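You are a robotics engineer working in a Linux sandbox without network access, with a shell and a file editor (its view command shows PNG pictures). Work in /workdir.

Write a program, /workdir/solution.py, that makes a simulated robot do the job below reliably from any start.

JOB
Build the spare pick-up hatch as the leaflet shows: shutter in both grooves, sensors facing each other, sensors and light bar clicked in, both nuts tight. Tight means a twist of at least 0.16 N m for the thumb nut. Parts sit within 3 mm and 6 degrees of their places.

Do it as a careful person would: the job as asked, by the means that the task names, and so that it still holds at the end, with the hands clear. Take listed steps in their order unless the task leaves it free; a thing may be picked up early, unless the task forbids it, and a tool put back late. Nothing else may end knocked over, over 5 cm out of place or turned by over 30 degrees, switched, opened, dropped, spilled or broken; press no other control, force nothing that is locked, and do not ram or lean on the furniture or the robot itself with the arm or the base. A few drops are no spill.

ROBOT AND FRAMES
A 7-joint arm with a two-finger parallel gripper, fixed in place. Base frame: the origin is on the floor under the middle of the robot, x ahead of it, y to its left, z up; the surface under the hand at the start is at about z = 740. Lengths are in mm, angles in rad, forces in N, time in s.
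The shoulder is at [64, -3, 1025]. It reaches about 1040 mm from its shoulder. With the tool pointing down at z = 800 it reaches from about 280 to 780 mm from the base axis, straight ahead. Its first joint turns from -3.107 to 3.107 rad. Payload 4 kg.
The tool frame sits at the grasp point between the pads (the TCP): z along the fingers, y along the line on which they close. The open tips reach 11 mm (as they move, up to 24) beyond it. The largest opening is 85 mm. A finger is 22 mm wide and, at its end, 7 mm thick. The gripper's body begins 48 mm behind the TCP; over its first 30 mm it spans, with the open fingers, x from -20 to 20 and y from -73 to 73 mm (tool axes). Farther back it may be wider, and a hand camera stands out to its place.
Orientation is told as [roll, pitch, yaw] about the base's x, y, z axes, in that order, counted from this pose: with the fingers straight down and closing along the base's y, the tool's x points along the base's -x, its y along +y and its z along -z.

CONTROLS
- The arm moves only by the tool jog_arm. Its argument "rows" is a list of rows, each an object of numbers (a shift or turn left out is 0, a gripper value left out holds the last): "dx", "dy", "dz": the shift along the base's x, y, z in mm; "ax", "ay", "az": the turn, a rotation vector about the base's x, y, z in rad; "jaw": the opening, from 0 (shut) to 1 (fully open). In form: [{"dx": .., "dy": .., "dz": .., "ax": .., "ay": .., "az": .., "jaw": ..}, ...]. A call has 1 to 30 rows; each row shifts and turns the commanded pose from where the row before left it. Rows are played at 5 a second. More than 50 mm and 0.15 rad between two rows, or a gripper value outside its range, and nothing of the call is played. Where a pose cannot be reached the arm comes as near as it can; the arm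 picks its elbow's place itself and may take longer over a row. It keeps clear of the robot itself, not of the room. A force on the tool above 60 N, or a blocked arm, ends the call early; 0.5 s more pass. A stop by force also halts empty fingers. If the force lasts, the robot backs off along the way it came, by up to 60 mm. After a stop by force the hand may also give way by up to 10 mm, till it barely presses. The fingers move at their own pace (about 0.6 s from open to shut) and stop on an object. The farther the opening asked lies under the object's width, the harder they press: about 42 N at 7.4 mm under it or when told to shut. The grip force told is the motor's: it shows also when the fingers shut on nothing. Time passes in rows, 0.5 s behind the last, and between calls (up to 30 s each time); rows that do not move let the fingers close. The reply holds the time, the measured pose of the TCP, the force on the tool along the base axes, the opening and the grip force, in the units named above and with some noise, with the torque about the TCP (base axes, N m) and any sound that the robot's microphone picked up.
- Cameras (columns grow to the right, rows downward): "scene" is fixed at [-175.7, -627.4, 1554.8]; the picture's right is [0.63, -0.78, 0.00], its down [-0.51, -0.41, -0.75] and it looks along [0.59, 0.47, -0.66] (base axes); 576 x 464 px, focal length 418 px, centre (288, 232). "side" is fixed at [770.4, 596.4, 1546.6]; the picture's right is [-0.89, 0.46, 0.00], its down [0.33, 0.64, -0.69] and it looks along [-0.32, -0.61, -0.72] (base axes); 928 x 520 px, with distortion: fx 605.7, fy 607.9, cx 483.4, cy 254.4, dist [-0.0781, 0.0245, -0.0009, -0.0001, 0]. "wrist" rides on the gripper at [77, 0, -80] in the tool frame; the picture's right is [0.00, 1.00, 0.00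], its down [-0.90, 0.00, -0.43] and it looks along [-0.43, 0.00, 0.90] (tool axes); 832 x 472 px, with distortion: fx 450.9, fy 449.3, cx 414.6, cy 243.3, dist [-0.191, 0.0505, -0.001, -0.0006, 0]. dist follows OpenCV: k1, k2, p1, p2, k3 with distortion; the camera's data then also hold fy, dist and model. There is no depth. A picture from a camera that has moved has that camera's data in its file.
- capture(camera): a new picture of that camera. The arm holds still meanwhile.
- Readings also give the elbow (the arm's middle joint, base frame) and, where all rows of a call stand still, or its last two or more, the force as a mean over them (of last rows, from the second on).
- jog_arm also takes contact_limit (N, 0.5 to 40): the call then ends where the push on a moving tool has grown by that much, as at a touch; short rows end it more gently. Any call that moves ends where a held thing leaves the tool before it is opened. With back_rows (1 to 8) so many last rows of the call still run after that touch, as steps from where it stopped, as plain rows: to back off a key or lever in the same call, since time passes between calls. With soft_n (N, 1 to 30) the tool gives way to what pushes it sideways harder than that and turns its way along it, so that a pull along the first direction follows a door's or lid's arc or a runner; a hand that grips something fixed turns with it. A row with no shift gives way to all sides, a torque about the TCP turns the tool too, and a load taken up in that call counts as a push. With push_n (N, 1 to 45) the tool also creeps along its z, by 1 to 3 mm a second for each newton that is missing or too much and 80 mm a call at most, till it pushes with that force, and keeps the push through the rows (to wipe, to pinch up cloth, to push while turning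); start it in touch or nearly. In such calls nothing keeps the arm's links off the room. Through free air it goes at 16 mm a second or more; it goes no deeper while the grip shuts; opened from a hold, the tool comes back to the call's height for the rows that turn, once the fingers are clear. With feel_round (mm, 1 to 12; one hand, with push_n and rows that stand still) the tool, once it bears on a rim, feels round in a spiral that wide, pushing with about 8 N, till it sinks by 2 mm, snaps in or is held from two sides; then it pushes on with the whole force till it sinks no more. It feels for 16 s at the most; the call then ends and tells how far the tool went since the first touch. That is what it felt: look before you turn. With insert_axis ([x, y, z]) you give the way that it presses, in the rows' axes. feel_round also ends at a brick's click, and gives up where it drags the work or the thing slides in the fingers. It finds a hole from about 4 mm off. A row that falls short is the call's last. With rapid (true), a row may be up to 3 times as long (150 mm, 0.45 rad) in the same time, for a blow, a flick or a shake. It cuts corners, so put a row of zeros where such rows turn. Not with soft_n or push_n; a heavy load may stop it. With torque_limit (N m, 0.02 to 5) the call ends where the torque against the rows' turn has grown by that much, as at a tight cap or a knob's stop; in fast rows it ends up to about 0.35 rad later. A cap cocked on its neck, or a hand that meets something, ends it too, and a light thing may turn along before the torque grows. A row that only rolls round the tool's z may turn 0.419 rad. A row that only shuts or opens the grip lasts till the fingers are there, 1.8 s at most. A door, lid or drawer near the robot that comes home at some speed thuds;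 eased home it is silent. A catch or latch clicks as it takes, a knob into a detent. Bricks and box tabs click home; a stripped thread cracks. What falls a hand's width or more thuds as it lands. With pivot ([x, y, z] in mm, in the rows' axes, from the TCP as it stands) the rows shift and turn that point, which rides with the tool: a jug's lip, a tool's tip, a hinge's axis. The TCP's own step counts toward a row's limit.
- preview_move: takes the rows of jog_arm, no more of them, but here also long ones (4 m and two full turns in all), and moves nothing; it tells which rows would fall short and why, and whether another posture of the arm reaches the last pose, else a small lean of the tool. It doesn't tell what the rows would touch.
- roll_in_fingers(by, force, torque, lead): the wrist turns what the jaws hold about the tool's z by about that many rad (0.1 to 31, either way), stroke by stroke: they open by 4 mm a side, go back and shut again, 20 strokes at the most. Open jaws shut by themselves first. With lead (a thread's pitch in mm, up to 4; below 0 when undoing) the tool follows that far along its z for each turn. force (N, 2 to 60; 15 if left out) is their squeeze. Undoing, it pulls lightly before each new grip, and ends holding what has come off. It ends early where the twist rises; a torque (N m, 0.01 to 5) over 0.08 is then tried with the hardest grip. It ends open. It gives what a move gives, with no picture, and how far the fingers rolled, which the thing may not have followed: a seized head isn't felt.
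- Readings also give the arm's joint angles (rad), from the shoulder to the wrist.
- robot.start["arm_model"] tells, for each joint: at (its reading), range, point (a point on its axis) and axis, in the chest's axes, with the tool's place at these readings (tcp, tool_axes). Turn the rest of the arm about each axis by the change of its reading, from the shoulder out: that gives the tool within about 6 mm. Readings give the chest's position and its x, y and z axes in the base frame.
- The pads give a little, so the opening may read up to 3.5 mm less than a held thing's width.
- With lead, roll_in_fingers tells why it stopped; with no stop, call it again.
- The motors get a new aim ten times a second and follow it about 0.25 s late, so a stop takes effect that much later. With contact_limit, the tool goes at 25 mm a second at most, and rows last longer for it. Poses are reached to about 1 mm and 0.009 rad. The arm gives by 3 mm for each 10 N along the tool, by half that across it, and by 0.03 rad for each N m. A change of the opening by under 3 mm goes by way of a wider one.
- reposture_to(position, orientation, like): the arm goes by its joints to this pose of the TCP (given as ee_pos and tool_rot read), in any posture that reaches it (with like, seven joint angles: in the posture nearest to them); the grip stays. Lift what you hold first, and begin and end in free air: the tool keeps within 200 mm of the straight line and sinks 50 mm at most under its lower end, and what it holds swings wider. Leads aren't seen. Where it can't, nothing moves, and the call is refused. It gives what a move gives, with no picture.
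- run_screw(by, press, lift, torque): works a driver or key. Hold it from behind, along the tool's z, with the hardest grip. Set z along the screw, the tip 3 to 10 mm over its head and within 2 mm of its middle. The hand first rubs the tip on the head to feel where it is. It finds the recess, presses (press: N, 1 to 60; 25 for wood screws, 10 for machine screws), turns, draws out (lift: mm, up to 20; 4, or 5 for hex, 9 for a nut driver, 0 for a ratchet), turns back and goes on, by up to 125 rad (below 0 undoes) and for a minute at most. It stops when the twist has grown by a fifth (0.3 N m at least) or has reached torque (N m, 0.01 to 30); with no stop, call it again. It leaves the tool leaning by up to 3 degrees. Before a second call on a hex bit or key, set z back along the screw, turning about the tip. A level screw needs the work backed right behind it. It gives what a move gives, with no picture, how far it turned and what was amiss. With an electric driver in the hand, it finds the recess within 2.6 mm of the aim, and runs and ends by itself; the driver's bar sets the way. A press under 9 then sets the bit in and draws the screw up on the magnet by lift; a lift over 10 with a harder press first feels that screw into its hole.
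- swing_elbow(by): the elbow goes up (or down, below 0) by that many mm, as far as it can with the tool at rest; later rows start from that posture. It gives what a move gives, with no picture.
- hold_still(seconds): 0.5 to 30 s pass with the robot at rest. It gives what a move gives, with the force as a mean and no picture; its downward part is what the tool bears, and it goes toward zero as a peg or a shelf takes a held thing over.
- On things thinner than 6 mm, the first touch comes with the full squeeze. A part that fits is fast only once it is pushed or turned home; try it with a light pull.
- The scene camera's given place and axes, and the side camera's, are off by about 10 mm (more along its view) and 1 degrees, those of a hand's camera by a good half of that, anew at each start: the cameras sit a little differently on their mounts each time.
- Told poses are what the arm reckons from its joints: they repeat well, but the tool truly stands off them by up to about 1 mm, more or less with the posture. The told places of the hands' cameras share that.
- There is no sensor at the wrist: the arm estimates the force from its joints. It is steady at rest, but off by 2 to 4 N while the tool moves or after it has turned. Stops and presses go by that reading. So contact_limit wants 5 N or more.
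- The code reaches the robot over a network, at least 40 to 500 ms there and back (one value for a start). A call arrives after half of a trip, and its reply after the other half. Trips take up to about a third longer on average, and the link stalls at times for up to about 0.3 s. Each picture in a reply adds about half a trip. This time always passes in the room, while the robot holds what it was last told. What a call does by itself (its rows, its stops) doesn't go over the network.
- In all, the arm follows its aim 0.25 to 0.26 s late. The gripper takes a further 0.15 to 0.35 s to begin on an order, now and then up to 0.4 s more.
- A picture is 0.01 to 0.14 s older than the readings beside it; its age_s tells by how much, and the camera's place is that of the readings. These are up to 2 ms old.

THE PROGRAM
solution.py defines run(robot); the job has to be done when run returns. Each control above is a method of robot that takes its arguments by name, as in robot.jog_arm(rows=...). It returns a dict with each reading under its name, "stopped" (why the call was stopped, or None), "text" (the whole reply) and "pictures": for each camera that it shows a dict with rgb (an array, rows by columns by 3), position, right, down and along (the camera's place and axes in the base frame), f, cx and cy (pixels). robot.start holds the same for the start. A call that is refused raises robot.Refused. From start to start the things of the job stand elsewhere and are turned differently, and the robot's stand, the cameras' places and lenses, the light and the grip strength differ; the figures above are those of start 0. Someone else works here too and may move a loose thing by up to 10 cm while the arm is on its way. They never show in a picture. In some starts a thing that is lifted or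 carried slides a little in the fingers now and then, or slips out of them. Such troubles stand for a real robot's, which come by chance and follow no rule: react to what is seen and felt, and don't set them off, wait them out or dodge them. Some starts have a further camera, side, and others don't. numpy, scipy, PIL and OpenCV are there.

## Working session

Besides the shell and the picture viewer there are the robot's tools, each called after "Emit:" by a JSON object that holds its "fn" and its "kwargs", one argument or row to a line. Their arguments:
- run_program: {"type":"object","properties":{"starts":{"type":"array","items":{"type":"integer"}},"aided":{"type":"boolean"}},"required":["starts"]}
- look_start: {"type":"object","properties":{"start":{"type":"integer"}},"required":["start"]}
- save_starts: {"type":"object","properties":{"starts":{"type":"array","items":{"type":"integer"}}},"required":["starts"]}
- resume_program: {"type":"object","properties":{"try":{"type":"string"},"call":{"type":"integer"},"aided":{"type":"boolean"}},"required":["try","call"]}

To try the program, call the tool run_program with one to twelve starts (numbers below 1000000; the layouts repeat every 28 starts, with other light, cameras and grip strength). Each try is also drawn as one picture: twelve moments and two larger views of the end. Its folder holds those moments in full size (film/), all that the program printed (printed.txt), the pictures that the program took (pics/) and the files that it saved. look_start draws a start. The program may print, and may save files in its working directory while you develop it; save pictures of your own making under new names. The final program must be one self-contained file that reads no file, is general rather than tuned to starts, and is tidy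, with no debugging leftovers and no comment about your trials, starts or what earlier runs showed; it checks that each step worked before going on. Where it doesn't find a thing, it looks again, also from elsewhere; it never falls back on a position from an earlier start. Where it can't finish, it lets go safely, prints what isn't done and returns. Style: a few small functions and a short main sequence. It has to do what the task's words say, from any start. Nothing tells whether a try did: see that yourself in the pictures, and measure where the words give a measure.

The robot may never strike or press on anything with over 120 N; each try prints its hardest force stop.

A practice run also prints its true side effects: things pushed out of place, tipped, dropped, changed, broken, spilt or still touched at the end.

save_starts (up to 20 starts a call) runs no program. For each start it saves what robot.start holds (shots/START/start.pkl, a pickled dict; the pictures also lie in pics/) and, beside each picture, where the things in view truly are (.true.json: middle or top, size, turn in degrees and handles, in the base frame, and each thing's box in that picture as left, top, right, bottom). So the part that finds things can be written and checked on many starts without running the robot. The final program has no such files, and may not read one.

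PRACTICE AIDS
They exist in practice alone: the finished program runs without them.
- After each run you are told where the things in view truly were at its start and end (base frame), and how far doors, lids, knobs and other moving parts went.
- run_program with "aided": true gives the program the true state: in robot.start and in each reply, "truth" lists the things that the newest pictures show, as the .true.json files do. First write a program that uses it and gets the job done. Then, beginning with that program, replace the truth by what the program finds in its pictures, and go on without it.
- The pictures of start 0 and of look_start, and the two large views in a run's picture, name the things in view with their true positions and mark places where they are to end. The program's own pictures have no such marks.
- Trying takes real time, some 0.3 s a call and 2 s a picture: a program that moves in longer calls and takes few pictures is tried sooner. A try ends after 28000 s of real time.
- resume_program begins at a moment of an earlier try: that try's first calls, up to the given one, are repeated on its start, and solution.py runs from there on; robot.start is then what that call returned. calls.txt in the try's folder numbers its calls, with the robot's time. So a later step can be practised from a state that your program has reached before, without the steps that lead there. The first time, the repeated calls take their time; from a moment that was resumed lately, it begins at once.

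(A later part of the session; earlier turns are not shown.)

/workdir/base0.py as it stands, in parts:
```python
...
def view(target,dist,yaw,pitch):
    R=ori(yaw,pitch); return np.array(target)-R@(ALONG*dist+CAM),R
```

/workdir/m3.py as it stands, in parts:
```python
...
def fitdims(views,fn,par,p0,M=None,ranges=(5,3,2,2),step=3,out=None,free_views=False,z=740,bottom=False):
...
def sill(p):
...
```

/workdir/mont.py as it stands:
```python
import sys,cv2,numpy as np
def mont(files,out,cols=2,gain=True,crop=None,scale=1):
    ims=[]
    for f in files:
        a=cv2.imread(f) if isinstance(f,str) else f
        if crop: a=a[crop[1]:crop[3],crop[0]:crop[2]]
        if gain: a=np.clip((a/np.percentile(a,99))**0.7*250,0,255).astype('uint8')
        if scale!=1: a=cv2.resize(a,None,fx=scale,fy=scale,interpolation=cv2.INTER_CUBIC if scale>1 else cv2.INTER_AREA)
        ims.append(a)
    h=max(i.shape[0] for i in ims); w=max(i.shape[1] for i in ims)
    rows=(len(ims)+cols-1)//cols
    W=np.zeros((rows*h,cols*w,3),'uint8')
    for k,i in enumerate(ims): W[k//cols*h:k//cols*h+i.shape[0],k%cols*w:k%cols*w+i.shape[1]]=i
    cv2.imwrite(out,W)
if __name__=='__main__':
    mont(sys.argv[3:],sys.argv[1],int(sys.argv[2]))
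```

```bash
cd /workdir; mkdir -p src; cat > src/a_geometry.py <<'E'
"""Builds the spare pick-up hatch in the leaflet's order.

Parts are found by matching edge models to pictures of the wrist camera, which is
first calibrated on the sill and the fingers. Lengths are in mm, angles in rad.
A pose is a 4 x 4 matrix; a part's origin lies in the middle of its foot.
"""
from itertools import product

import cv2
import numpy as np
from numpy.linalg import inv, norm
from scipy.spatial import cKDTree
from scipy.spatial.transform import Rotation

PI = np.pi


class Failed(Exception):
    """A step could not be done."""


# ---------------------------------------------------------------- geometry

def pose(shift=(0, 0, 0), turn=(0, 0, 0)):
    matrix = np.eye(4)
    matrix[:3, :3] = Rotation.from_rotvec(turn).as_matrix()
    matrix[:3, 3] = shift
    return matrix


def flat(x=0, y=0, z=0, yaw=0):
    return pose((x, y, z), (0, 0, yaw))


def raised(matrix, height):
    return flat(z=height) @ matrix


def turned(matrix, turn):
    """The pose turned about its own origin by a rotation vector in base axes."""
    result = pose(turn=turn) @ matrix
    result[:3, 3] = matrix[:3, 3]
    return result


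def apply(matrix, points):
    return np.asarray(points, float) @ matrix[:3, :3].T + matrix[:3, 3]


def step_between(a, b):
    """Shift and rotation vector, in base axes, that lead from pose a to pose b."""
    return np.r_[b[:3, 3] - a[:3, 3], Rotation.from_matrix(b[:3, :3] @ a[:3, :3].T).as_rotvec()]


def wrap(angle):
    return (angle + PI) % (2 * PI) - PI


def box(x, y, z0, z1, at=(0, 0)):
    """Lowest and highest corner of a box with the half sizes x and y."""
    return [(at[0] - x, at[1] - y, z0), (at[0] + x, at[1] + y, z1)]


def walls(x, y, thick, z0, z1, at=(0, 0)):
    """Four boxes round an opening with the half sizes x and y."""
    half = thick / 2
    return [b for s in (-1, 1) for b in (
        box(x + thick, half, z0, z1, (at[0], at[1] + s * (y + half))),
        box(half, y, z0, z1, (at[0] + s * (x + half), at[1])))]


def line(a, b, step=1.5):
    """Edge samples: a point and its tangent in each row."""
    a, b = np.array(a, float), np.array(b, float)
    count = max(1, round(norm(b - a) / step))
    share = (np.arange(count)[:, None] + 0.5) / count
    return np.c_[a + share * (b - a), np.tile((b - a) / norm(b - a), (count, 1))]


def ring(x, y, z, radius):
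    a = np.linspace(0, 2 * PI, int(12 + 4 * radius), endpoint=False)
    return np.c_[x + radius * np.cos(a), y + radius * np.sin(a), z + 0 * a, -np.sin(a), np.cos(a), 0 * a]


def box_edges(boxes, step):
    ends = list(product((0, 1), repeat=3))
    pairs = [(a, b) for a in ends for b in ends if a < b and np.abs(np.subtract(a, b)).sum() == 1]
    return np.vstack([line(c[a, (0, 1, 2)], c[b, (0, 1, 2)], step) for c in boxes for a, b in pairs])


def depth_outside(points, boxes):
    """Distance of each point from the nearest box, below zero inside of one."""
    gap = np.maximum(boxes[:, 0] - points[:, None], points[:, None] - boxes[:, 1])
    return (norm(np.maximum(gap, 0), axis=2) + np.minimum(gap.max(axis=2), 0)).min(axis=1)


def hidden(points, eye, boxes):
    """Which points lie behind one of the boxes, seen from the eye."""
    ray = (eye - points + 1e-9)[:, None]
    a, b = (boxes[:, 0] - points[:, None]) / ray, (boxes[:, 1] - points[:, None]) / ray
    enter, leave = np.minimum(a, b).max(axis=2), np.maximum(a, b).min(axis=2)
    return ((leave > enter) & (leave > 0) & (enter < 1)).any(axis=1)


class Shape:
    """A solid of boxes and upright posts (x, y, radius, z0, z1), with marks drawn on it."""

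    def __init__(self, boxes=(), posts=(), marks=(), bevel=0.3, step=2.0):
        self.posts = posts
        plain = np.array(boxes, float).reshape(-1, 2, 3)
        self.boxes = np.array([*plain, *(box(r, r, z0, z1, (x, y)) for x, y, r, z0, z1 in posts)], float)
        cores = [box(0.7 * r, 0.7 * r, z0, z1 - 1, (x, y)) for x, y, r, z0, z1 in posts]
        self.cover = np.array([*(plain + np.array([[1], [-1]]) * (bevel + 0.1)), *cores], float)
        self.skin = box_edges(self.boxes, 4.0)[:, :3]
        self.low, self.high = self.boxes[:, 0].min(axis=0), self.boxes[:, 1].max(axis=0)
        ridges, self.creases = self.corners(plain, bevel, step) if len(plain) else (np.zeros((0, 6)),) * 2
        self.edges = np.vstack([ridges, *marks])

    @staticmethod
    def corners(boxes, bevel, step):
        """The convex edges, drawn in by their bevel, and the concave ones."""
        edges = box_edges(boxes, step)
        u, v = np.roll(edges[:, 3:], 1, axis=1), np.roll(edges[:, 3:], 2, axis=1)
        sides = np.array([a * u + b * v for a, b in product((-1, 1), repeat=2)])
        solid = np.array([depth_outside(edges[:, :3] + 0.02 * side, boxes) < 0 for side in sides])
        ridges = edges.copy()
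        ridges[:, :3] += bevel * (sides * solid[..., None]).sum(axis=0)
        return ridges[solid.sum(axis=0) == 1], edges[solid.sum(axis=0) == 3]

    def outline(self, eye):
        """The edges together with the posts' flanks as the eye sees them."""
        edges = [self.edges]
        for x, y, radius, z0, z1 in self.posts:
            aside = np.array([eye[1] - y, x - eye[0]])
            for dx, dy in np.outer((radius, -radius), aside / norm(aside)):
                edges.append(line((x + dx, y + dy, z0 + 2), (x + dx, y + dy, z1 - 2), 2.0))
        return np.vstack(edges)


class Thing:
    """A shape at a pose; `seat` is its place in the sill's frame once it is built in."""

    def __init__(self, name, shape, at):
        self.name, self.shape, self.pose, self.seat = name, shape, at, None


E
cat > src/c_vision.py <<'E'
# ---------------------------------------------------------------- pictures

TOLD_MOUNT = pose((77, 0, -80), (0, -0.4445, 0)) @ flat(yaw=PI / 2)


class View:
    """A wrist picture with the tool's pose and the fingers' gap at that moment."""
    mount = TOLD_MOUNT

    def __init__(self, picture, gap):
        told = np.eye(4)
        told[:3, :3] = Rotation.from_matrix(np.c_[picture['right'], picture['down'], picture['along']]).as_matrix()
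        told[:3, 3] = picture['position']
        self.tool, self.gap = told @ inv(TOLD_MOUNT), gap
        self.focal = np.array([picture['f'], picture.get('fy', picture['f'])])
        self.centre = np.array([picture['cx'], picture['cy']])
        self.dist = picture.get('dist', np.zeros(5))
        self.image = cv2.GaussianBlur(np.float32(picture['rgb']), (0, 0), 0.6)
        self.grain = float(np.median(norm(self.image[:, 2:] - self.image[:, :-2], axis=2))) + 0.5

    @property
    def camera(self):
        return self.tool @ View.mount

    def lens(self, points):
        """Pixels of points that are given in the camera's axes."""
        depth = np.maximum(points[..., 2], 1.0)
        x, y = points[..., 0] / depth, points[..., 1] / depth
        k1, k2, p1, p2, k3 = self.dist
        r = x * x + y * y
        gain = 1 + r * (k1 + r * (k2 + r * k3))
        bent = np.stack([x * gain + 2 * p1 * x * y + p2 * (r + 2 * x * x),
                         y * gain + 2 * p2 * x * y + p1 * (r + 2 * y * y)], axis=-1)
        return np.clip(bent * self.focal + self.centre, -9999, 9999)

    def pixels(self, points):
        return self.lens(apply(inv(self.camera), points))

    def shows(self, pixels, margin=5):
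        size = np.array(self.image.shape[1::-1])
        return ((pixels > margin) & (pixels < size - 1 - margin)).all(axis=-1)

    def sample(self, pixels):
        pixels = np.float32(pixels)
        return cv2.remap(self.image, pixels[..., 0], pixels[..., 1], cv2.INTER_LINEAR, borderMode=cv2.BORDER_REPLICATE)

    def trace(self, at, edges):
        """Pixels and pixel normals of the edges of a thing at the given pose."""
        to_camera = inv(self.camera) @ at
        pixels = self.lens(apply(to_camera, edges[:, :3]))
        along = self.lens(apply(to_camera, edges[:, :3] + 0.1 * edges[:, 3:])) - pixels
        return pixels, along[:, ::-1] * (1, -1) / (norm(along, axis=1, keepdims=True) + 1e-9)

    def unhidden(self, at, points, others):
        """Which points of a thing lie in the picture, behind neither the fingers nor other things."""
        points = apply(at, points)
        free = self.shows(self.pixels(points))
        for frame, boxes in [(self.tool, finger_boxes(self.gap, 0.7))] + [(o.pose, o.shape.boxes) for o in others]:
            back = inv(frame)
            free[free] = ~hidden(apply(back, points[free]), apply(back, self.camera[:3, 3]), boxes)
        return free

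    def clear_edges(self, thing, others, aloft=False):
        """The thing's edges that are in sight and have no second edge close beside them."""
        shape, eye = thing.shape, apply(inv(thing.pose), self.camera[:3, 3])
        outline = shape.outline(eye)
        edges = np.vstack([outline, shape.creases])
        height = edges[:, :3] @ thing.pose[2, :3]
        usable = (np.arange(len(edges)) < len(outline)) & (aloft | (height > height.min() + 1))
        seen = self.unhidden(thing.pose, edges[:, :3], others) & ~hidden(edges[:, :3], eye, shape.cover)
        edges, usable = edges[seen], usable[seen]
        pixels, normals = self.trace(thing.pose, edges)
        i, j = cKDTree(pixels).query_pairs(7, output_type='ndarray').T
        apart = np.abs(((pixels[i] - pixels[j]) * normals[i]).sum(axis=1))
        twins = (np.abs((normals[i] * normals[j]).sum(axis=1)) > 0.97) & (apart > 1.0) & (apart < 3.0)
        usable[i[twins]] = usable[j[twins]] = False
        return edges[usable]

    def nearest_edges(self, pixels, normals, reach):
        """Offset along the normal to the best step in colour near each pixel, and trust in it."""
        if not len(pixels):
            return np.zeros(0), np.zeros(0)
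        ticks = np.arange(-reach - 1, reach + 1.1, 0.5)
        across = pixels[:, None] + ticks[:, None] * normals[:, None]
        along = (normals[:, ::-1] * (1, -1))[:, None]
        profile = np.mean([self.sample(across + k * along) for k in (-2, -1, 0, 1, 2)], axis=0)
        slope = norm(profile[:, 2:] - profile[:, :-2], axis=2)
        left, middle, right, ticks = slope[:, :-2], slope[:, 1:-1], slope[:, 2:], ticks[2:-2]
        merit = np.sqrt(middle) * np.exp(-0.5 * (ticks / reach) ** 2) * ((middle >= left) & (middle >= right))
        best = np.arange(len(pixels)), merit.argmax(axis=1)
        shift = (left - right)[best] / np.minimum((left + right - 2 * middle)[best], -1e-6)
        trust = np.clip(middle[best] / self.grain - 0.7, 0, 1) * (merit[best] > 0)
        return ticks[best[1]] + 0.25 * np.clip(shift, -1, 1), trust


class Match:
    """Edges of a model paired with the edges that one view shows near them."""

    def __init__(self, view, at, edges, reach):
        self.view, self.points = view, edges[:, :3]
        pixels, self.normals = view.trace(at, edges)
        offset, self.trust = view.nearest_edges(pixels, self.normals, reach)
        self.found, self.scale = pixels + offset[:, None] * self.normals, max(0.5, reach / 4)

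    def misses(self, local):
        return ((self.view.lens(local) - self.found) * self.normals).sum(axis=1)

    def equations(self, at):
        """Weighted misses, with their slopes by the thing's and by the camera's six freedoms."""
        to_camera = inv(self.view.camera) @ at
        local = apply(to_camera, self.points)
        miss = self.misses(local)
        slope = np.stack([(self.misses(local + 0.01 * axis) - miss) / 0.01 for axis in np.eye(3)], axis=1)
        own = slope @ to_camera[:3, :3]
        weight = 0.5 * np.sqrt(self.trust / (1 + (miss / self.scale) ** 2))[:, None]
        return (weight[:, 0] * miss, weight * np.c_[own, np.cross(self.points, own)],
                -weight * np.c_[slope, np.cross(local, slope)])

    def hits(self, at):
        miss = self.misses(apply(inv(self.view.camera) @ at, self.points))
        return self.trust * (np.abs(miss) < 1.2)


def least_step(misses, slopes, gone, spread):
    """Gauss-Newton step under a prior with the given spread, of which `gone` is used up."""
    stiff = 1 / np.maximum(spread, 1e-7) ** 2
    return -np.linalg.solve(slopes.T @ slopes + np.diag(stiff), slopes.T @ misses + stiff * gone)


def fit(thing, views, spread, others=(), reaches=(6, 4, 2, 2), aloft=False):
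    """Moves the thing onto its edges in the views; returns the share of its edges that were met."""
    gone = np.zeros(6)
    for reach in reaches:
        matches = [Match(v, thing.pose, v.clear_edges(thing, others, aloft), reach) for v in views]
        for _ in range(3):
            misses, slopes, _ = map(np.concatenate, zip(*(m.equations(thing.pose) for m in matches)))
            step = least_step(misses, slopes, gone, np.array(spread))
            thing.pose, gone = thing.pose @ pose(step[:3], step[3:]), gone + step
    hits = np.concatenate([m.hits(thing.pose) for m in matches])
    return hits.sum() / max(len(hits), 25)


E
cat > dev.py <<'E'
import glob,json,pickle,sys,os
import numpy as np, cv2
np.set_printoptions(precision=2,suppress=True,linewidth=200)
def load_pic(f):
    p=json.load(open(f[:-4]+'.json')); p={k:(np.array(v) if isinstance(v,list) else v) for k,v in p.items()}
    p['rgb']=cv2.imread(f)[...,::-1].copy(); return p
def bright(v,sc=2):
    a=np.clip((v.image[...,::-1]/np.percentile(v.image,99))**.8*250,0,255).astype('uint8')
    return cv2.resize(a,None,fx=sc,fy=sc,interpolation=cv2.INTER_CUBIC)
def dots(a,uv,sc=2,col=(0,255,0),r=12):
    for q in uv:
        if abs(q).max()<3000: cv2.circle(a,(int(((q[0]+.5)*sc-.5)*16),int(((q[1]+.5)*sc-.5)*16)),r,col,-1,cv2.LINE_AA,4)
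    return a
E
python3 - <<'E'
import cv2
from mont import mont
mont(['runs/006_start0/near3.png'],'v/a.png',1,crop=(90,300,330,472),scale=5)
E
```

```text
(no output)
```

View /workdir/v/a.png

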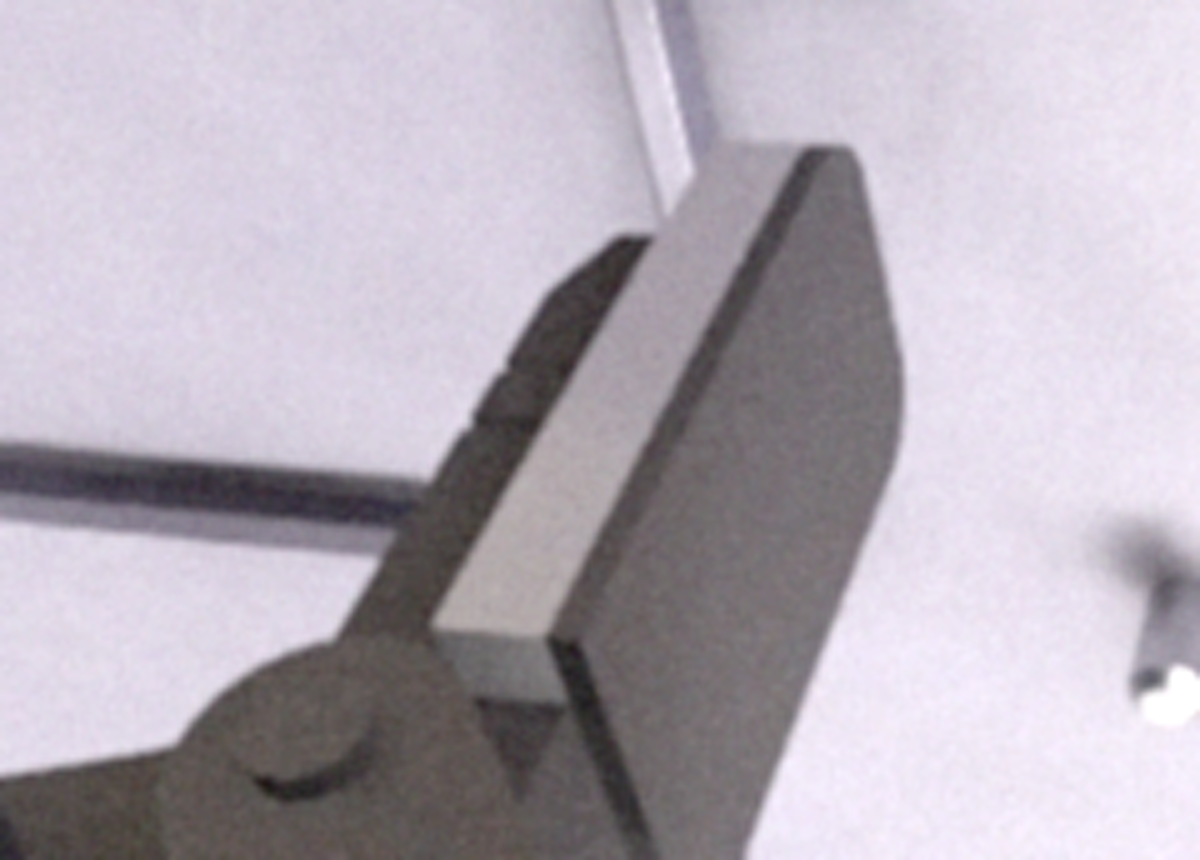

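```bash
cd /workdir; cat > src/b_parts.py <<'E'
# ---------------------------------------------------------------- parts and hand

def tip_reach(gap):
    """How far the fingertips reach beyond the TCP at this opening."""
    return np.sqrt(57.7 ** 2 - (gap / 2 - 5.1) ** 2) - 33.0


def finger_boxes(gap, margin=0.0):
    tip, half = tip_reach(gap), gap / 2
    boxes = [b for s in (-1, 1) for b in (
        box(11, 3.75, tip - 38, tip, (0, s * (half + 3.75))),
        box(8, 7.5, tip - 38, tip - 7, (0, s * (half + 7.5))),
        box(15, 16, tip - 62, tip - 36, (0, s * (half + 16))))]
    return np.array(boxes) + np.array([[-margin], [margin]])


E
cat > cat.sh <<'E'
cat src/[a-y]_*.py > sol.py
E
sh cat.sh; cat > m7.py <<'E'
from sol import *
from dev import *
from scipy.optimize import least_squares
def fingers(p):
    E=[]
    for s in(1,-1):
        g=p['g']
        E+=[seg((-p['xa'],s*g,-16),(-p['xa'],s*g,4),14),seg((-5,s*g,p['zt']),(5,s*g,p['zt']),7),seg((10,s*(g+1.5),p['zc']),(10,s*(g+6),p['zc']),4),
            seg((11,s*(g+p['d']),-24),(11,s*(g+p['d']),4),14),seg((11,s*(g+p['e']),-24),(11,s*(g+p['e']),4),14),seg((11,s*(g+2),p['zn']),(11,s*(g+6.5),p['zn']),5)]
    return np.vstack(E)
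def seg(a,b,n):
    a,b=np.array(a,float),np.array(b,float); return np.c_[a+(b-a)*((np.arange(n)+.5)/n)[:,None],np.tile((b-a)/norm(b-a),(n,1))]
par=dict(g=42.6,xa=11,zt=11,zc=9,d=1.3,e=7.5,zn=-26.5)
def coarse(v,E):
    best=(-1,)
    g=np.stack([cv2.Sobel(cv2.GaussianBlur(v.image.mean(2),(0,0),1.5),-1,*k) for k in((1,0),(0,1))],-1)
    rs=np.arange(-9,9.1,.5); out=[]
    px,n=v.trace(v.tool,E); 
    D=np.array(list(product(rs,rs,np.arange(-9,9.1,1.)))); loc=apply(inv(TOLD_MOUNT),E[:,:3])
    for roll in(-.015,0,.015):
        uv=np.float32(v.lens(apply(flat(yaw=-roll),loc[None]-D[:,None]))); G=cv2.remap(g,uv[...,0],uv[...,1],cv2.INTER_LINEAR)
        sc=np.sqrt(np.abs((G*n).sum(-1))).mean(1); out.append((sc.max(),roll,D[sc.argmax()]))
    s,roll,d=max(out,key=lambda o:o[0]); return np.r_[d,0,0,roll]
if __name__=='__main__':
    vs=[View(load_pic(f'shots/{s}/pics/000_wrist.png'),85) for s in range(28)]
    X=np.array([coarse(v,fingers(par)) for v in vs]); keys=['xa','zt','zc','d','e','zn']; x=np.array([par[k] for k in keys])
    for reach in (5,3,2,2):
        ms=[]
        for v,d in zip(vs,X):
            View.mount=TOLD_MOUNT@pose(d[:3],d[3:]); ms.append(Match(v,v.tool,fingers({**par,**dict(zip(keys,x))}),reach))
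        def res(z):
            E=fingers({**par,**dict(zip(keys,z[:len(keys)]))}); D=z[len(keys):].reshape(-1,6)
            return np.concatenate([m.trust*m.misses(apply(inv(TOLD_MOUNT@pose(d[:3],d[3:])),E[:,:3])) for m,d in zip(ms,D)]+[(D/[4,4,4,.008,.008,.008]).ravel()*.3])
        r=least_squares(res,np.r_[x,X.ravel()],loss='soft_l1',f_scale=.4,x_scale='jac',max_nfev=15); x=r.x[:len(keys)]; X=r.x[len(keys):].reshape(-1,6)
        print(dict(zip(keys,x.round(2))),np.median(abs(r.fun)))
    print(X*[1,1,1,1000,1000,1000]); print(X.mean(0)*[1,1,1,1000,1000,1000],X.std(0)*[1,1,1,1000,1000,1000])
E
time python3 m7.py
```

```text
{'xa': np.float64(10.91), 'zt': np.float64(10.89), 'zc': np.float64(9.0), 'd': np.float64(1.56), 'e': np.float64(6.64), 'zn': np.float64(-26.6)} 0.10588921416566097
{'xa': np.float64(11.09), 'zt': np.float64(12.69), 'zc': np.float64(10.57), 'd': np.float64(1.43), 'e': np.float64(6.5), 'zn': np.float64(-24.91)} 0.07817471544858323
{'xa': np.float64(11.07), 'zt': np.float64(12.19), 'zc': np.float64(10.07), 'd': np.float64(1.44), 'e': np.float64(6.51), 'zn': np.float64(-25.4)} 0.07162282571972756
{'xa': np.float64(11.08), 'zt': np.float64(12.31), 'zc': np.float64(10.18), 'd': np.float64(1.43), 'e': np.float64(6.5), 'zn': np.float64(-25.28)} 0.07097632950482126
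[[ -0.43  -0.89  -4.62   0.83  -8.84  -5.22]
 [  0.99  -0.27   6.91   3.58   8.79   1.92]
 [  0.83  -1.71   5.79  -1.15  13.15  -0.67]
 [  4.67  -0.62   2.64  -9.7    8.53  -2.97]
 [  5.4   -0.5    1.08   1.5   -4.46   2.93]
 [  1.98  -3.24  -3.71   2.19   5.81  -1.73]
 [  0.3   -1.19   1.72   0.71  -0.45  -4.91]
 [  3.85  -2.89   8.    -9.38   4.25  -7.6 ]
 [  3.56   3.16   0.77   6.71   1.37   0.75]
 [ -1.92  -0.32   3.73   0.25  -2.1  -10.93]
 [  2.23   1.06  -5.5   -5.41   6.4   -8.66]
 [ -2.44   5.89   2.11  -0.48  -3.61  -4.47]
 [  0.15  -1.73  -4.74  -0.45  12.25  -2.37]
 [ -0.55  -6.02   2.46   5.11  -6.96  -4.29]
 [ -1.2   -2.62   7.71  -7.36   0.97  -1.21]
 [  0.99   6.67   0.27   4.3    1.97  21.73]
 [  1.7   -3.76  -5.84  -8.89  -4.42   2.46]
 [  7.6    3.29  -7.87  -2.35   9.62 -13.36]
 [  0.31   2.73  -7.27 -14.42  -4.42  -0.27]
 [  4.71  -3.69   3.33  -6.87  -5.98  -4.33]
 [  2.86   3.2   -4.09   6.07  -2.26  -7.61]
 [ -2.64   0.69  -1.66  -6.89   0.67   9.98]
 [ -0.28  -2.91  -2.57  -4.82   1.84   2.49]
 [  4.26   0.53  -5.98  -3.39   6.14  -3.88]
 [ -4.88  -0.68   3.7    1.95  -0.98   9.13]
 [ -3.7   -0.45  -8.25  -9.14  -0.38 -13.07]
 [ -2.1   -0.58  -8.39 -17.74   2.54  17.12]
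 [ -3.89  -1.31   9.57   8.68 -10.91   1.49]]
[ 0.8  -0.29 -0.38 -2.38  1.02 -0.98] [3.03 2.85 5.31 6.42 6.12 7.91]
real	0m44.757s
user	0m46.557s
sys	0m6.216s
```

```bash
cd /workdir; cat >> src/b_parts.py <<'E'
def pad_edges():
    """Edges of the fully open pads, in the tool's frame."""
    return np.vstack([line((x0, s * y0, z0), (x1, s * y1, z1)) for s in (-1, 1) for x0, y0, z0, x1, y1, z1 in (
        (-11.08, 42.6, -17, -11.08, 42.6, 4), (-5, 42.6, 11, 5, 42.6, 11), (10, 44, 8.87, 10, 48.5, 8.87),
        (11, 44.03, -24, 11, 44.03, 4), (11, 49.1, -24, 11, 49.1, 4), (11, 44.6, -26.6, 11, 48.6, -26.6))])


PLATE, BAY_Y, ROD_X, ROD_Y, ROD_TOP = 12.0, -18.3, 143.0, 65.0, 197.0
SIDES = (-1, 1)
PEGS = [(s * 92, BAY_Y + t * 35) for s in SIDES for t in SIDES]
SILL = Shape(
    [box(158, 85, 0, PLATE), *walls(61, 29, 3.5, PLATE, 16, (0, BAY_Y)),
     *(b for s in SIDES for b in walls(11.3, 9.3, 3.7, PLATE, 18.6, (s * 130, BAY_Y))),
     *(box(11, 2, PLATE, 20, (s * 141, ROD_Y + t * 15)) for s in SIDES for t in SIDES)],
    posts=[(x, y, 2.9, PLATE, 23) for x, y in PEGS] + [(s * ROD_X, ROD_Y, 2.9, PLATE, ROD_TOP) for s in SIDES],
    marks=[ring(x, y, 23.2, 1.8) for x, y in PEGS] + [ring(s * ROD_X, ROD_Y, ROD_TOP, 1.9) for s in SIDES], step=2.5)
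GRID = Shape([box(60, 3, 0, 12, (0, s * 25)) for s in SIDES] + [box(2.7, 22, 8, 12, (11.46 * i, 0)) for i in range(-5, 6)])
RAIL = Shape([box(50, 8, 0, 15)], marks=[ring(s * 35, 0, 15, 3.7) for s in SIDES], step=1.5)
ARROW = [(8, 0, 32), (-6.5, 5.1, 32), (-6.5, -5.1, 32)]
SENSOR = Shape([box(11, 9, 0, 32)], marks=[line(ARROW[i], ARROW[i - 1], 1.0)[1:-1] for i in range(3)], step=1.0)
GUIDE = Shape([box(8.5, 12, 0, 160, (-4.5, 0))] + [box(4.5, 4.5, 0, 160, (8.5, s * 7.5)) for s in SIDES],
              marks=[ring(-3, 0, 160, 3.7)], step=1.5)
PANE = Shape([box(135, 2, 0, 150), box(121, 5, 138, 152)])
HEAD = Shape([box(155, 13, 0, 18), *walls(90.5, 7.5, 3.5, 18, 23)], marks=[ring(s * ROD_X, 0, 18, 3.7) for s in SIDES])
NUT = Shape(posts=[(0, 0, 11.8, 0, 12)], marks=[ring(0, 0, 12, 11.3), ring(0, 0, 12, 3.3)])
LIGHT = Shape([box(90, 7, 0, 9), box(87.5, 6, 9, 17)])
BOARD = Shape([box(125, 55, 0, 12)], step=3.0)


E
cat >> src/c_vision.py <<'E'
def match_pads(view):
    """First guess of the camera's mount, from where the open pads lie in the picture."""
    edges = pad_edges()
    grey = cv2.GaussianBlur(view.image.mean(axis=2), (0, 0), 1.5)
    slope = np.dstack([cv2.Sobel(grey, -1, 1, 0), cv2.Sobel(grey, -1, 0, 1)])
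    normals = view.trace(view.tool, edges)[1]
    shifts = np.mgrid[-11:11.1:0.7, -11:11.1:0.7, -16:16.1:1.3].reshape(3, -1).T
    local, found = apply(inv(TOLD_MOUNT), edges[:, :3]), []
    for roll in (-0.02, 0, 0.02):
        at = np.float32(view.lens(apply(flat(yaw=-roll), local - shifts[:, None])))
        across = (cv2.remap(slope, at[..., 0], at[..., 1], cv2.INTER_LINEAR) * normals).sum(axis=2)
        score = np.sqrt(np.abs(across)).mean(axis=1)
        found.append((score.max(), TOLD_MOUNT @ flat(*shifts[score.argmax()], roll)))
    return max(found, key=lambda f: f[0])[1]


def calibrate(views, sill=None, reaches=(5, 3, 2, 2)):
    """Fits the camera's mount to the open pads and, if given, to the sill as seen from all views."""
    count = 12 + 6 * len(views)
    spread = np.r_[[6] * 3, [0.01] * 3, [10, 10, 5, 0.002, 0.002, 0.1], ([0.4] * 3 + [0.001] * 3) * len(views)]
    gone = np.zeros(count)
    for reach in reaches:
        pads = [Match(v, v.tool, pad_edges(), reach) for v in views]
        sills = [Match(v, sill.pose, v.clear_edges(sill, ()), reach) for v in views if sill]
        for _ in range(3):
            misses, slopes = [], []
            for match in pads:
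                miss, _, by_camera = match.equations(match.view.tool)
                misses.append(miss)
                slopes.append(np.pad(by_camera, ((0, 0), (0, count - 6))))
            for i, match in enumerate(sills):
                own = slice(12 + 6 * i, 18 + 6 * i)
                miss, by_sill, by_camera = match.equations(sill.pose @ pose(*np.split(gone[own], 2)))
                misses.append(0.6 * miss)
                slopes.append(0.6 * np.pad(np.c_[by_camera, by_sill], ((0, 0), (0, count - 12))))
                slopes[-1][:, own] = 0.6 * by_sill
            step = least_step(np.concatenate(misses), np.vstack(slopes), gone, spread)
            View.mount, gone = View.mount @ pose(step[:3], step[3:6]), gone + step
            if sill:
                sill.pose = sill.pose @ pose(step[6:9], step[9:12])
    return np.concatenate([m.hits(m.view.tool) for m in pads]).mean()


E
sh cat.sh; cat > m8.py <<'E'
from sol import *
from dev import *
import time
def V(f): return View(pickle.load(open(f,'rb'))['pic'],85)
def show(T): return np.r_[T[:3,3],Rotation.from_matrix(T[:3,:3]).as_rotvec()*1000]
def cal(vs,x,y,yaw):
    View.mount=TOLD_MOUNT; View.mount=match_pads(vs[0]); print(show(inv(TOLD_MOUNT)@View.mount))
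    print(calibrate(vs),show(inv(TOLD_MOUNT)@View.mount))
    s=Thing('sill',SILL,flat(x,y,740,np.radians(yaw)))
    print(calibrate(vs,s,(8,5,3,2,2)),show(inv(TOLD_MOUNT)@View.mount),show(s.pose))
    return s
if __name__=='__main__':
    R='runs/006_start0/'
    for names in ([f'sill{k}' for k in range(6)],['near0','near2','near8','rod11','rod12','rod13','low0','low1']):
        vs=[V(R+n+'.pkl') for n in names]; s=cal(vs,601,-87,7)
    vs=[V(f'runs/004_start9/sill{k}.pkl') for k in range(9)]; s=cal(vs,480,-58,-94)
    for v in vs:
        t=Thing('sill',SILL,s.pose); q=fit(t,[v],[2,2,2,.002,.002,.02]); print(round(q,2),show(inv(s.pose)@t.pose))
E
time python3 m8.py
```

```text
[-1.2 -0.5 -5.6  0.   0.   0. ]
0.9846196 [-0.67 -0.07 -5.79  3.74 -7.22 -6.19]
0.98537177 [-0.66  0.03 -5.82  4.84 -7.29 -6.16] [601.76 -88.38 740.49   1.01   0.14 117.43]
[-1.2 -0.5 -5.6  0.   0.   0. ]
0.9860517 [-0.61  0.02 -5.82  4.68 -7.63 -6.03]
0.9883212 [-0.58  0.06 -5.83  5.11 -8.02 -6.2 ] [601.64 -87.96 740.32   0.31   0.99 117.84]
[ -2.6   0.2   2.2   0.    0.  -20. ]
0.98097956 [ -2.12   0.39   2.52   1.94  -0.45 -11.46]
0.9817127 [ -2.05   0.36   2.52   1.69  -1.01 -11.13] [  481.57   -57.87   740.29     0.74    -0.42 -1647.41]
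0.86 [ 0.    0.18 -0.2   0.68  0.71 -0.68]
0.85 [-0.08  0.07 -0.51 -0.19  0.98  0.19]
0.85 [-0.07  0.46  0.6   0.28 -0.38 -0.7 ]
0.87 [-0.01 -0.15 -0.13 -0.89 -0.53 -0.56]
0.85 [ 0.07 -0.23 -0.14  0.15  0.34  0.24]
0.8 [ 0.06 -0.34 -0.34 -1.55 -0.73 -0.9 ]
0.84 [ 0.19  0.01  0.19  0.66 -0.36  0.05]
0.82 [-0.12 -0.04  0.35 -2.09  0.34  0.95]
0.84 [-0.13  0.05 -0.12  0.14  0.74  0.33]
real	0m7.632s
user	0m7.263s
sys	0m1.189s
```

```bash
cd /workdir; cat > m9.py <<'E'
import m8, sol
from m4 import *
def mount(R,names,*p):
    m8.cal([m8.V(R+n+'.pkl') for n in names],*p); return np.linalg.inv(sol.TOLD_MOUNT)@sol.View.mount
def V(f):
    v=View(f+'.pkl'); v.img=cv2.GaussianBlur(v.rgb.astype('f4'),(0,0),0.6); return v
R='runs/004_start9/'; M=mount(R,[f'sill{k}' for k in range(9)],480,-58,-94)
W=lambda *n:[V(R+k) for k in n]
Z=740.3
def guide(p):
    a,b=p['a'],p['b']
    return dict(boxes=[(-a,p['g'],-b,b,12,p['z']),(p['g'],a,p['w'],b,12,p['z']),(p['g'],a,-b,-p['w'],12,p['z'])],rings=[(p['hx'],0,p['z'],p['hr'])])
gp=dict(a=13,b=12,g=4,w=3,z=172,hx=-3,hr=3.8)
fitdims(W('g10','g11','g12','g13','g21','g22','g20','g23'),guide,gp,[422.5,314.5,-169],M=M,step=1.5,z=Z)
def sensor(p):
    a,b,z=p['a'],p['b'],p['z']; t=[(p['t0'],0,z),(p['t1'],p['tw'],z),(p['t1'],-p['tw'],z)]
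    L=[]
    for i in range(3):
        u,w=np.array(t[i]),np.array(t[i-1]); L.append(np.c_[u+(w-u)*np.linspace(.15,.85,8)[:,None],np.tile((w-u)/np.linalg.norm(w-u),(8,1))])
    return dict(boxes=[(-a,a,-b,b,0,z)],lines=L)
fitdims(W('recv0','recv1','recv3'),sensor,dict(a=11,b=9,z=32,t0=7.5,t1=-7,tw=5),[661,99.5,-2],M=M,step=1.5,z=Z)
def rail(p): return dict(boxes=[(-p['a'],p['a'],-p['b'],p['b'],0,p['z'])],rings=[(0,s*p['d'],p['z'],p['r']) for s in(1,-1)])
fitdims(W('rail0','rail1','rail2','rail3'),rail,dict(a=8,b=50,z=15,d=35,r=3.8),[613,-392,32],M=M,step=2,z=Z)
def grid(p):
    a,b,z=p['a'],p['b'],p['z']
    return dict(boxes=[(-a,a,b-p['w'],b,0,z),(-a,a,-b,-b+p['w'],0,z)]+[(i*p['s']-p['t'],i*p['s']+p['t'],-b+p['w'],b-p['w'],p['z0'],z) for i in range(-5,6)])
fitdims(W('grid0','grid1','grid2','grid3'),grid,dict(a=60,b=28,z=12,w=6,s=11.4,t=2.8,z0=8),[399.5,-456,-49],M=M,step=2,z=Z)
def head(p): return dict(boxes=[(-p['a'],p['a'],-p['b'],p['b'],0,p['z'])]+frame(0,0,p['fa'],p['fb'],p['w'],p['z'],p['fz']),rings=[(s*p['d'],0,p['z'],p['r']) for s in(1,-1)])
fitdims(W('head2','light1','head3','light0','light3'),head,dict(a=155,b=13,z=18,fa=90.5,fb=7.5,w=3.5,fz=23,d=143,r=3.8),[502,-258.5,1],M=M,step=2,z=Z,out=('v/a.png',2))
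def light(p): return dict(boxes=[(-p['a'],p['a'],-p['b'],p['b'],0,p['z']),(-p['a2'],p['a2'],-p['b2'],p['b2'],p['z'],p['z2'])])
fitdims(W('light3','light2','light1','light0','head2','head3'),light,dict(a=90,b=7,z=9,a2=87.5,b2=6,z2=17),[419,-322.5,171],M=M,step=2,z=Z,out=('v/b.png',2))
def pane(p): return dict(boxes=[(-p['a'],p['a'],-p['b'],p['b'],12,p['z']),(-p['a2'],p['a2'],-p['b2'],p['b2'],p['z1'],p['z2'])])
fitdims(W('g11','g20','g22','g10','g13','g12','g21','g23','pane0','pane1','pane3'),pane,dict(a=135,b=2,z=162,a2=121,b2=5,z1=150,z2=164),[486,271,-89],M=M,step=2,z=Z,out=('v/c.png',2),ranges=(9,6,4,3,2))
R='runs/006_start0/'; M=mount(R,[f'sill{k}' for k in range(6)],601,-87,7)
def nut(p): return dict(boxes=[(-8,8,-8,8,0,.05)],rings=[(0,0,p['z'],p['r']),(0,0,p['z'],p['h'])],posts=[(0,0,p['R'],2,9,6)])
fitdims(W('near2','near3','near4'),nut,dict(z=12,r=11.3,h=3.3,R=11.8),[335.8,-92,0],M=M,z=Z)
par={'h': 12, 'fy': -18.4, 'fa': 61.44, 'fb': 29.34, 'fw': 2.84, 'fz': 15.6, 'sx': 130.11, 'sy': -18.4, 'sa': 11.37, 'sb': 9.28, 'sw': 3.5, 'sz': 18.4, 'c0': 130.42, 'c1': 151.77, 'ci': 13.2, 'co': 16.7, 'cz': 19.6, 'px': 92.14, 'py': -18.5, 'pd': 35.0, 'pz': 23.1, 'pr': 1.77, 'rx': 143.32, 'ry': 64.88, 'rr': 2.81, 'rz': 197, 'rt': 1.92}
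fitdims(W('near0','near2','near4','near5','near7','rod11','rod12','rod13','rod14','low0','low1','sill3'),sill,par,[601.7,-88.1,6.74],M=M,z=Z,ranges=(3,2),step=4)
E
time python3 m9.py 2>&1 | grep -v '^\[\|^0\.9'
```

```text
n 2943 med 0.384
mount [0. 0. 0. 0. 0. 0.] pose [ 422.15  314.95 -168.49] {'a': 12.76, 'b': 11.78, 'g': 3.95, 'w': 2.96, 'z': 171.9, 'hx': -2.81, 'hr': 3.85}
n 404 med 0.333
mount [0. 0. 0. 0. 0. 0.] pose [661.07  99.69  -1.43] {'a': 10.55, 'b': 8.72, 'z': 32.36, 't0': 7.76, 't1': -6.26, 'tw': 4.96}
n 602 med 0.365
mount [0. 0. 0. 0. 0. 0.] pose [ 613.1  -391.33   32.42] {'a': 7.7, 'b': 49.22, 'z': 15.6, 'd': 34.61, 'r': 3.75}
n 3381 med 0.394
mount [0. 0. 0. 0. 0. 0.] pose [ 399.34 -454.81  -49.19] {'a': 59.42, 'b': 27.42, 'z': 12.03, 'w': 5.19, 's': 11.45, 't': 2.35, 'z0': 7.89}
n 2094 med 0.338
mount [0. 0. 0. 0. 0. 0.] pose [ 502.14 -258.04    1.28] {'a': 154.91, 'b': 12.9, 'z': 17.68, 'fa': 92.18, 'fb': 9.06, 'w': 2.07, 'fz': 22.62, 'd': 143.16, 'r': 3.88}
n 1537 med 0.694
mount [0. 0. 0. 0. 0. 0.] pose [ 419.94 -322.17  171.35] {'a': 89.3, 'b': 6.25, 'z': 8.87, 'a2': 85.72, 'b2': 5.72, 'z2': 16.71}
n 4193 med 0.372
mount [0. 0. 0. 0. 0. 0.] pose [485.02 269.54 -88.84] {'a': 137.68, 'b': -2.28, 'z': 162.1, 'a2': 121.86, 'b2': 4.6, 'z1': 149.1, 'z2': 163.0}
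n 67 med 0.084
mount [0. 0. 0. 0. 0. 0.] pose [336.03 -92.5    1.31] {'z': 12.17, 'r': 11.17, 'h': 3.8, 'R': 11.93}
n 4935 med 0.451
mount [0. 0. 0. 0. 0. 0.] pose [601.77 -88.22   6.71] {'h': 11.65, 'fy': -17.91, 'fa': 61.43, 'fb': 29.31, 'fw': 2.73, 'fz': 15.42, 'sx': 130.0, 'sy': -18.19, 'sa': 11.39, 'sb': 9.36, 'sw': 3.61, 'sz': 18.67, 'c0': 129.84, 'c1': 151.72, 'ci': 13.69, 'co': 16.63, 'cz': 19.67, 'px': 91.94, 'py': -18.05, 'pd': 34.85, 'pz': 22.96, 'pr': 1.72, 'rx': 143.09, 'ry': 64.86, 'rr': 2.85, 'rz': 197.5, 'rt': 1.99}
real	0m42.137s
user	0m56.225s
sys	0m1.126s
```

```bash
cd /workdir; python3 - <<'E'
import cv2
from mont import mont
a=cv2.imread('v/c.png'); b=cv2.imread('v/b.png')
mont([a[100:500,1100:1564],a[944+250:944+650,1150:1614],b[150:550,1050:1514]],'v/d.png',3,gain=False)
E
```

```text
(no output)
```

View /workdir/v/d.png

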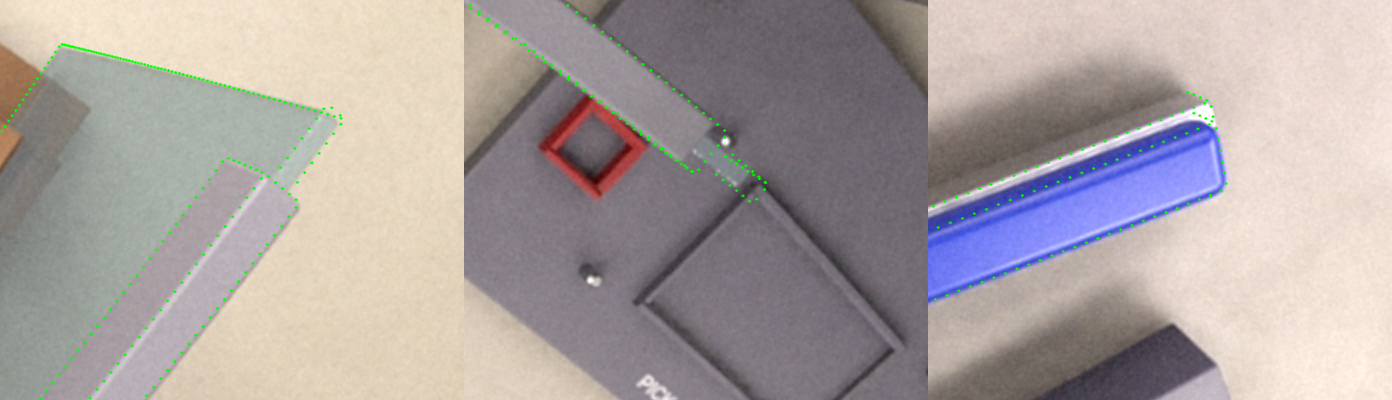

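```bash
cd /workdir; python3 - <<'E'
s=open('src/b_parts.py').read()
s=s.replace("12.0, -18.3, 143.0","12.0, -18.0, 143.0").replace("walls(61, 29, 3.5, PLATE, 16,","walls(61.1, 29, 3.35, PLATE, 15.8,").replace("walls(11.3, 9.3, 3.7, PLATE, 18.6,","walls(11.2, 9.2, 4.1, PLATE, 18.9,")
s=s.replace("box(11, 2, PLATE, 20, (s * 141, ROD_Y + t * 15))","box(11.2, 1.8, PLATE, 20, (s * 140.8, ROD_Y + t * 15.1))").replace("ring(x, y, 23.2, 1.8)","ring(x, y, 23, 1.75)")
s=s.replace("box(121, 5, 138, 152)","box(120, 5, 138, 152)").replace("walls(90.5, 7.5, 3.5, 18, 23)","walls(91, 8, 3.5, 18, 23)").replace("ring(0, 0, 12, 11.3), ring(0, 0, 12, 3.3)","ring(0, 0, 12, 11.2), ring(0, 0, 12, 3.7)").replace("posts=[(0, 0, 11.8, 0, 12)]","posts=[(0, 0, 11.9, 0, 12)]")
s=s.replace("box(87.5, 6, 9, 17)","box(86.5, 6, 9, 17)").replace("ARROW = [(8, 0, 32), (-6.5, 5.1, 32), (-6.5, -5.1, 32)]","ARROW = [(7.8, 0, 32), (-6.3, 5, 32), (-6.3, -5, 32)]")
s=s.replace('''def pad_edges():''','''def hand_boxes(gap):
    """Fingers, their links, the gripper's body, the camera and the wrist, in the tool's frame."""
    links = [box(14, 14, -50, tip_reach(gap) - 52, (0, s * (gap / 4 + 33))) for s in (-1, 1)]
    body = [box(20, max(63, gap / 2 + 31), -95, -48), box(38, 42, -250, -95), box(50, 55, -360, -250),
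            box(13, 16, -120, -84, (-42, 0)), box(19, 16, -118, -83, (79, 0)), box(13, 6, -128, -104, (49, 0)),
            box(25, 50, -168, -138, (55, 0))]
    return np.array([*finger_boxes(gap), *links, *body])


def pad_edges():''')
open('src/b_parts.py','w').write(s)
E
cat > src/e_arm.py <<'E'
# ---------------------------------------------------------------- arm

SHOULDER = np.array([60.0, 0.0, 1025.0])
UPPER_ARM, FOREARM, HAND = 420.8, 314.4, 309.5
NEAREST, FARTHEST = 255.0, 727.0
DOWN = np.diag([-1.0, 1.0, -1.0, 1.0])
OUTWARD = flat(yaw=PI) @ DOWN
UP = np.array([0.0, 0.0, 1.0])


def wrist_state(tool):
    """The wrist's distance from the shoulder, its bend and its twist, with the elbow up."""
    axis, to_wrist = tool[:3, 2], tool[:3, 3] - HAND * tool[:3, 2] - SHOULDER
    span = norm(to_wrist)
    ahead = to_wrist / span
    above = (UP - ahead * ahead[2]) / norm(UP - ahead * ahead[2])
    droop = np.arccos(np.clip((FOREARM ** 2 + span ** 2 - UPPER_ARM ** 2) / (2 * FOREARM * span), -1, 1))
    forearm = ahead * np.cos(droop) - above * np.sin(droop)
    level = forearm - axis * (forearm @ axis)
    return span, np.arccos(forearm @ axis), np.arctan2(level @ tool[:3, 1], level @ tool[:3, 0])


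def in_reach(tool, twist_limit=2.8):
    span, bend, twist = wrist_state(tool)
    return NEAREST <= span <= FARTHEST and 0.15 < bend <= 1.98 and abs(twist) <= twist_limit


def leaned_into_reach(tool):
    """The pose, with the tool leaning about the TCP by as little as the arm's reach asks for."""
    for _ in range(150):
        span, bend, _ = wrist_state(tool)
        if NEAREST <= span <= FARTHEST and bend <= 1.98:
            break
        axis = np.cross(tool[:3, 2], tool[:3, 3] - SHOULDER)
        tool = turned(tool, axis / norm(axis) * (-0.008 if span < NEAREST else 0.008))
    return tool


def to_polar(tool):
    """Radius, bearing, height, twist and lean (two values) of a tool pose, as seen from the shoulder."""
    x, y, _ = tool[:3, 3] - SHOULDER
    bearing = np.arctan2(y, x)
    local = flat(yaw=-bearing) @ tool
    axis = np.cross(-UP, local[:3, 2])
    lean = axis * np.arccos(np.clip(-local[2, 2], -1, 1)) / (norm(axis) + 1e-12)
    upright, joint = pose(turn=-lean) @ local, wrist_state(tool)[2]
    twist = joint + wrap(np.arctan2(upright[1, 0], upright[0, 0]) - joint)
    return np.array([np.hypot(x, y), bearing, tool[2, 3], twist, lean[0], lean[1]])


def from_polar(radius, bearing, height, twist=0.0, lean_x=0.0, lean_y=0.0):
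    return flat(*SHOULDER[:2], 0, bearing) @ pose((radius, 0, height), (lean_x, lean_y, 0)) @ flat(yaw=twist) @ OUTWARD


def eased(count):
    return (1 - np.cos(np.linspace(0, PI, int(count) + 1)[1:])) / 2


def straight(a, b, pace=28.0):
    """Poses along the straight line from a to b, about `pace` mm apart."""
    step = step_between(a, b)
    count = np.ceil(max(norm(step[:3]) / pace, norm(step[3:]) / 0.085, 1))
    return [turned(pose(share * step[:3]) @ a, share * step[3:]) for share in eased(count)]


def swing(a, b):
    """Poses round the shoulder from polar place a to b, on which the wrist keeps off its end stop."""
    step = b - a
    length = norm([step[0], step[1] * max(a[0], b[0]), step[2]])
    count = np.ceil(max(length / 28, (abs(step[1] + step[3]) + norm(step[4:])) / 0.085, 1))
    return [leaned_into_reach(from_polar(*(a + share * step))) for share in eased(count)]


class Arm:
    """The robot, with its measured pose, its commanded pose (aim) and the fingers' gap."""

    def __init__(self, robot):
        self.robot, self.offsets = robot, []
        self.note(robot.start, anew=True)

    def note(self, reply, anew=False):
        self.reply, self.gap = reply, reply['finger_gap']
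        self.pose = pose(reply['ee_pos'], Rotation.from_euler('xyz', reply['tool_rot']).as_rotvec()) @ DOWN
        if self.offsets:
            self.pose[:3, 3] += np.median(self.offsets, axis=0)
        if anew or reply['stopped']:
            self.aim = self.pose
        return reply

    def look(self):
        reply = self.robot.capture(camera='wrist')
        view = View(reply['pictures']['wrist'], reply['finger_gap'])
        self.offsets.append(view.tool[:3, 3] - reply['ee_pos'])
        self.note(reply)
        return view

    def play(self, poses, **options):
        """Runs through the poses; returns why it stopped early, or None."""
        rows = []
        for goal in poses:
            step = step_between(self.aim, goal)
            count = int(np.ceil(max(norm(step[:3]) / 49, norm(step[3:]) / 0.148, 1)))
            rows += [dict(zip(('dx', 'dy', 'dz', 'ax', 'ay', 'az'), map(float, step / count)))] * count
            self.aim = goal
        for first in range(0, len(rows), 30):
            if self.note(self.robot.jog_arm(rows=rows[first:first + 30], **options))['stopped']:
                return self.reply['stopped']
        return None

    def move(self, goal, pace=28.0, **options):
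        return self.play(straight(self.aim, goal, pace), **options)

    def open_to(self, gap):
        self.note(self.robot.jog_arm(rows=[{'jaw': float(np.clip(gap / 85, 0, 1))}, {}]))

    def unwind(self, goal):
        """Goes to the pose by the joints, into the plain elbow-up posture."""
        _, bearing, _, twist, _, _ = to_polar(goal)
        angles = Rotation.from_matrix((goal @ DOWN)[:3, :3]).as_euler('xyz')
        self.note(self.robot.reposture_to(position=goal[:3, 3].tolist(), orientation=angles.tolist(),
                                          like=[float(bearing), 0.3, 0, 1.5, 0, 1.3, float(twist)]), anew=True)


E
cat > x_log.py <<'E'
import time as _time
class Logged:
    def __init__(s,robot,verbose=True): s.r=robot; s.n=0; s.start=robot.start; s.Refused=robot.Refused; s.verbose=verbose
    def __getattr__(s,name):
        f=getattr(s.r,name)
        def call(**kw):
            r=f(**kw); s.n+=1
            extra=[l for l in r['text'].split('\n') if l.split(':')[0] not in('time','ee_pos','tool_rot','wrist_force','ft_torque','finger_gap','grip_force','joint angles','elbow','chest position','chest axes') and not l.startswith('joints allow')]
            if s.verbose and name!='capture' or extra:
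                k={a:b for a,b in kw.items() if a!='rows'}
                print(f'   #{s.n}',name,len(kw.get('rows',[])),k if k else '',r.get('time'),r.get('ee_pos'),r.get('tool_rot'),'F',r.get('wrist_force'),'gap',r.get('finger_gap'),r.get('grip_force'),*extra)
            return r
        return call
def show(T): return np.r_[T[:3,3],Rotation.from_matrix(T[:3,:3]).as_rotvec()*1000].round(2)
np.set_printoptions(precision=2,suppress=True,linewidth=200)
E
cat > x1.py <<'E'
def run(robot):
    robot=Logged(robot,False); arm=Arm(robot)
    arm.unwind(from_polar(450,0,1080)); arm.look()
    rng=np.random.default_rng(0)
    for k in range(6):
        c=np.array([rng.uniform(330,620),rng.uniform(-.3,.3),rng.uniform(1000,1040),rng.uniform(-2.4,2.4),0,0]); g=leaned_into_reach(from_polar(*c))
        arm.play(swing(to_polar(arm.aim),c)); print('goal',c,wrist_state(g),arm.reply['joint angles'])
        e=lambda:(step_between(g,arm.pose)*[1,1,1,1000,1000,1000]).round(1)
        print(' arrive',e())
        arm.note(robot.hold_still(seconds=1)); print(' still ',e())
        for mode,off,pace in (('fast',raised(turned(g,(0,0,.04)),8),28),('slow',raised(turned(g,(0,0,.04)),8),1.5),('up  ',raised(g,10),2)):
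            for i in range(3):
                arm.move(off); arm.move(g,pace); print('  ',mode,e())
E
sh cat.sh; cat sol.py x_log.py x1.py > solution.py
```

```text
(no output)
```

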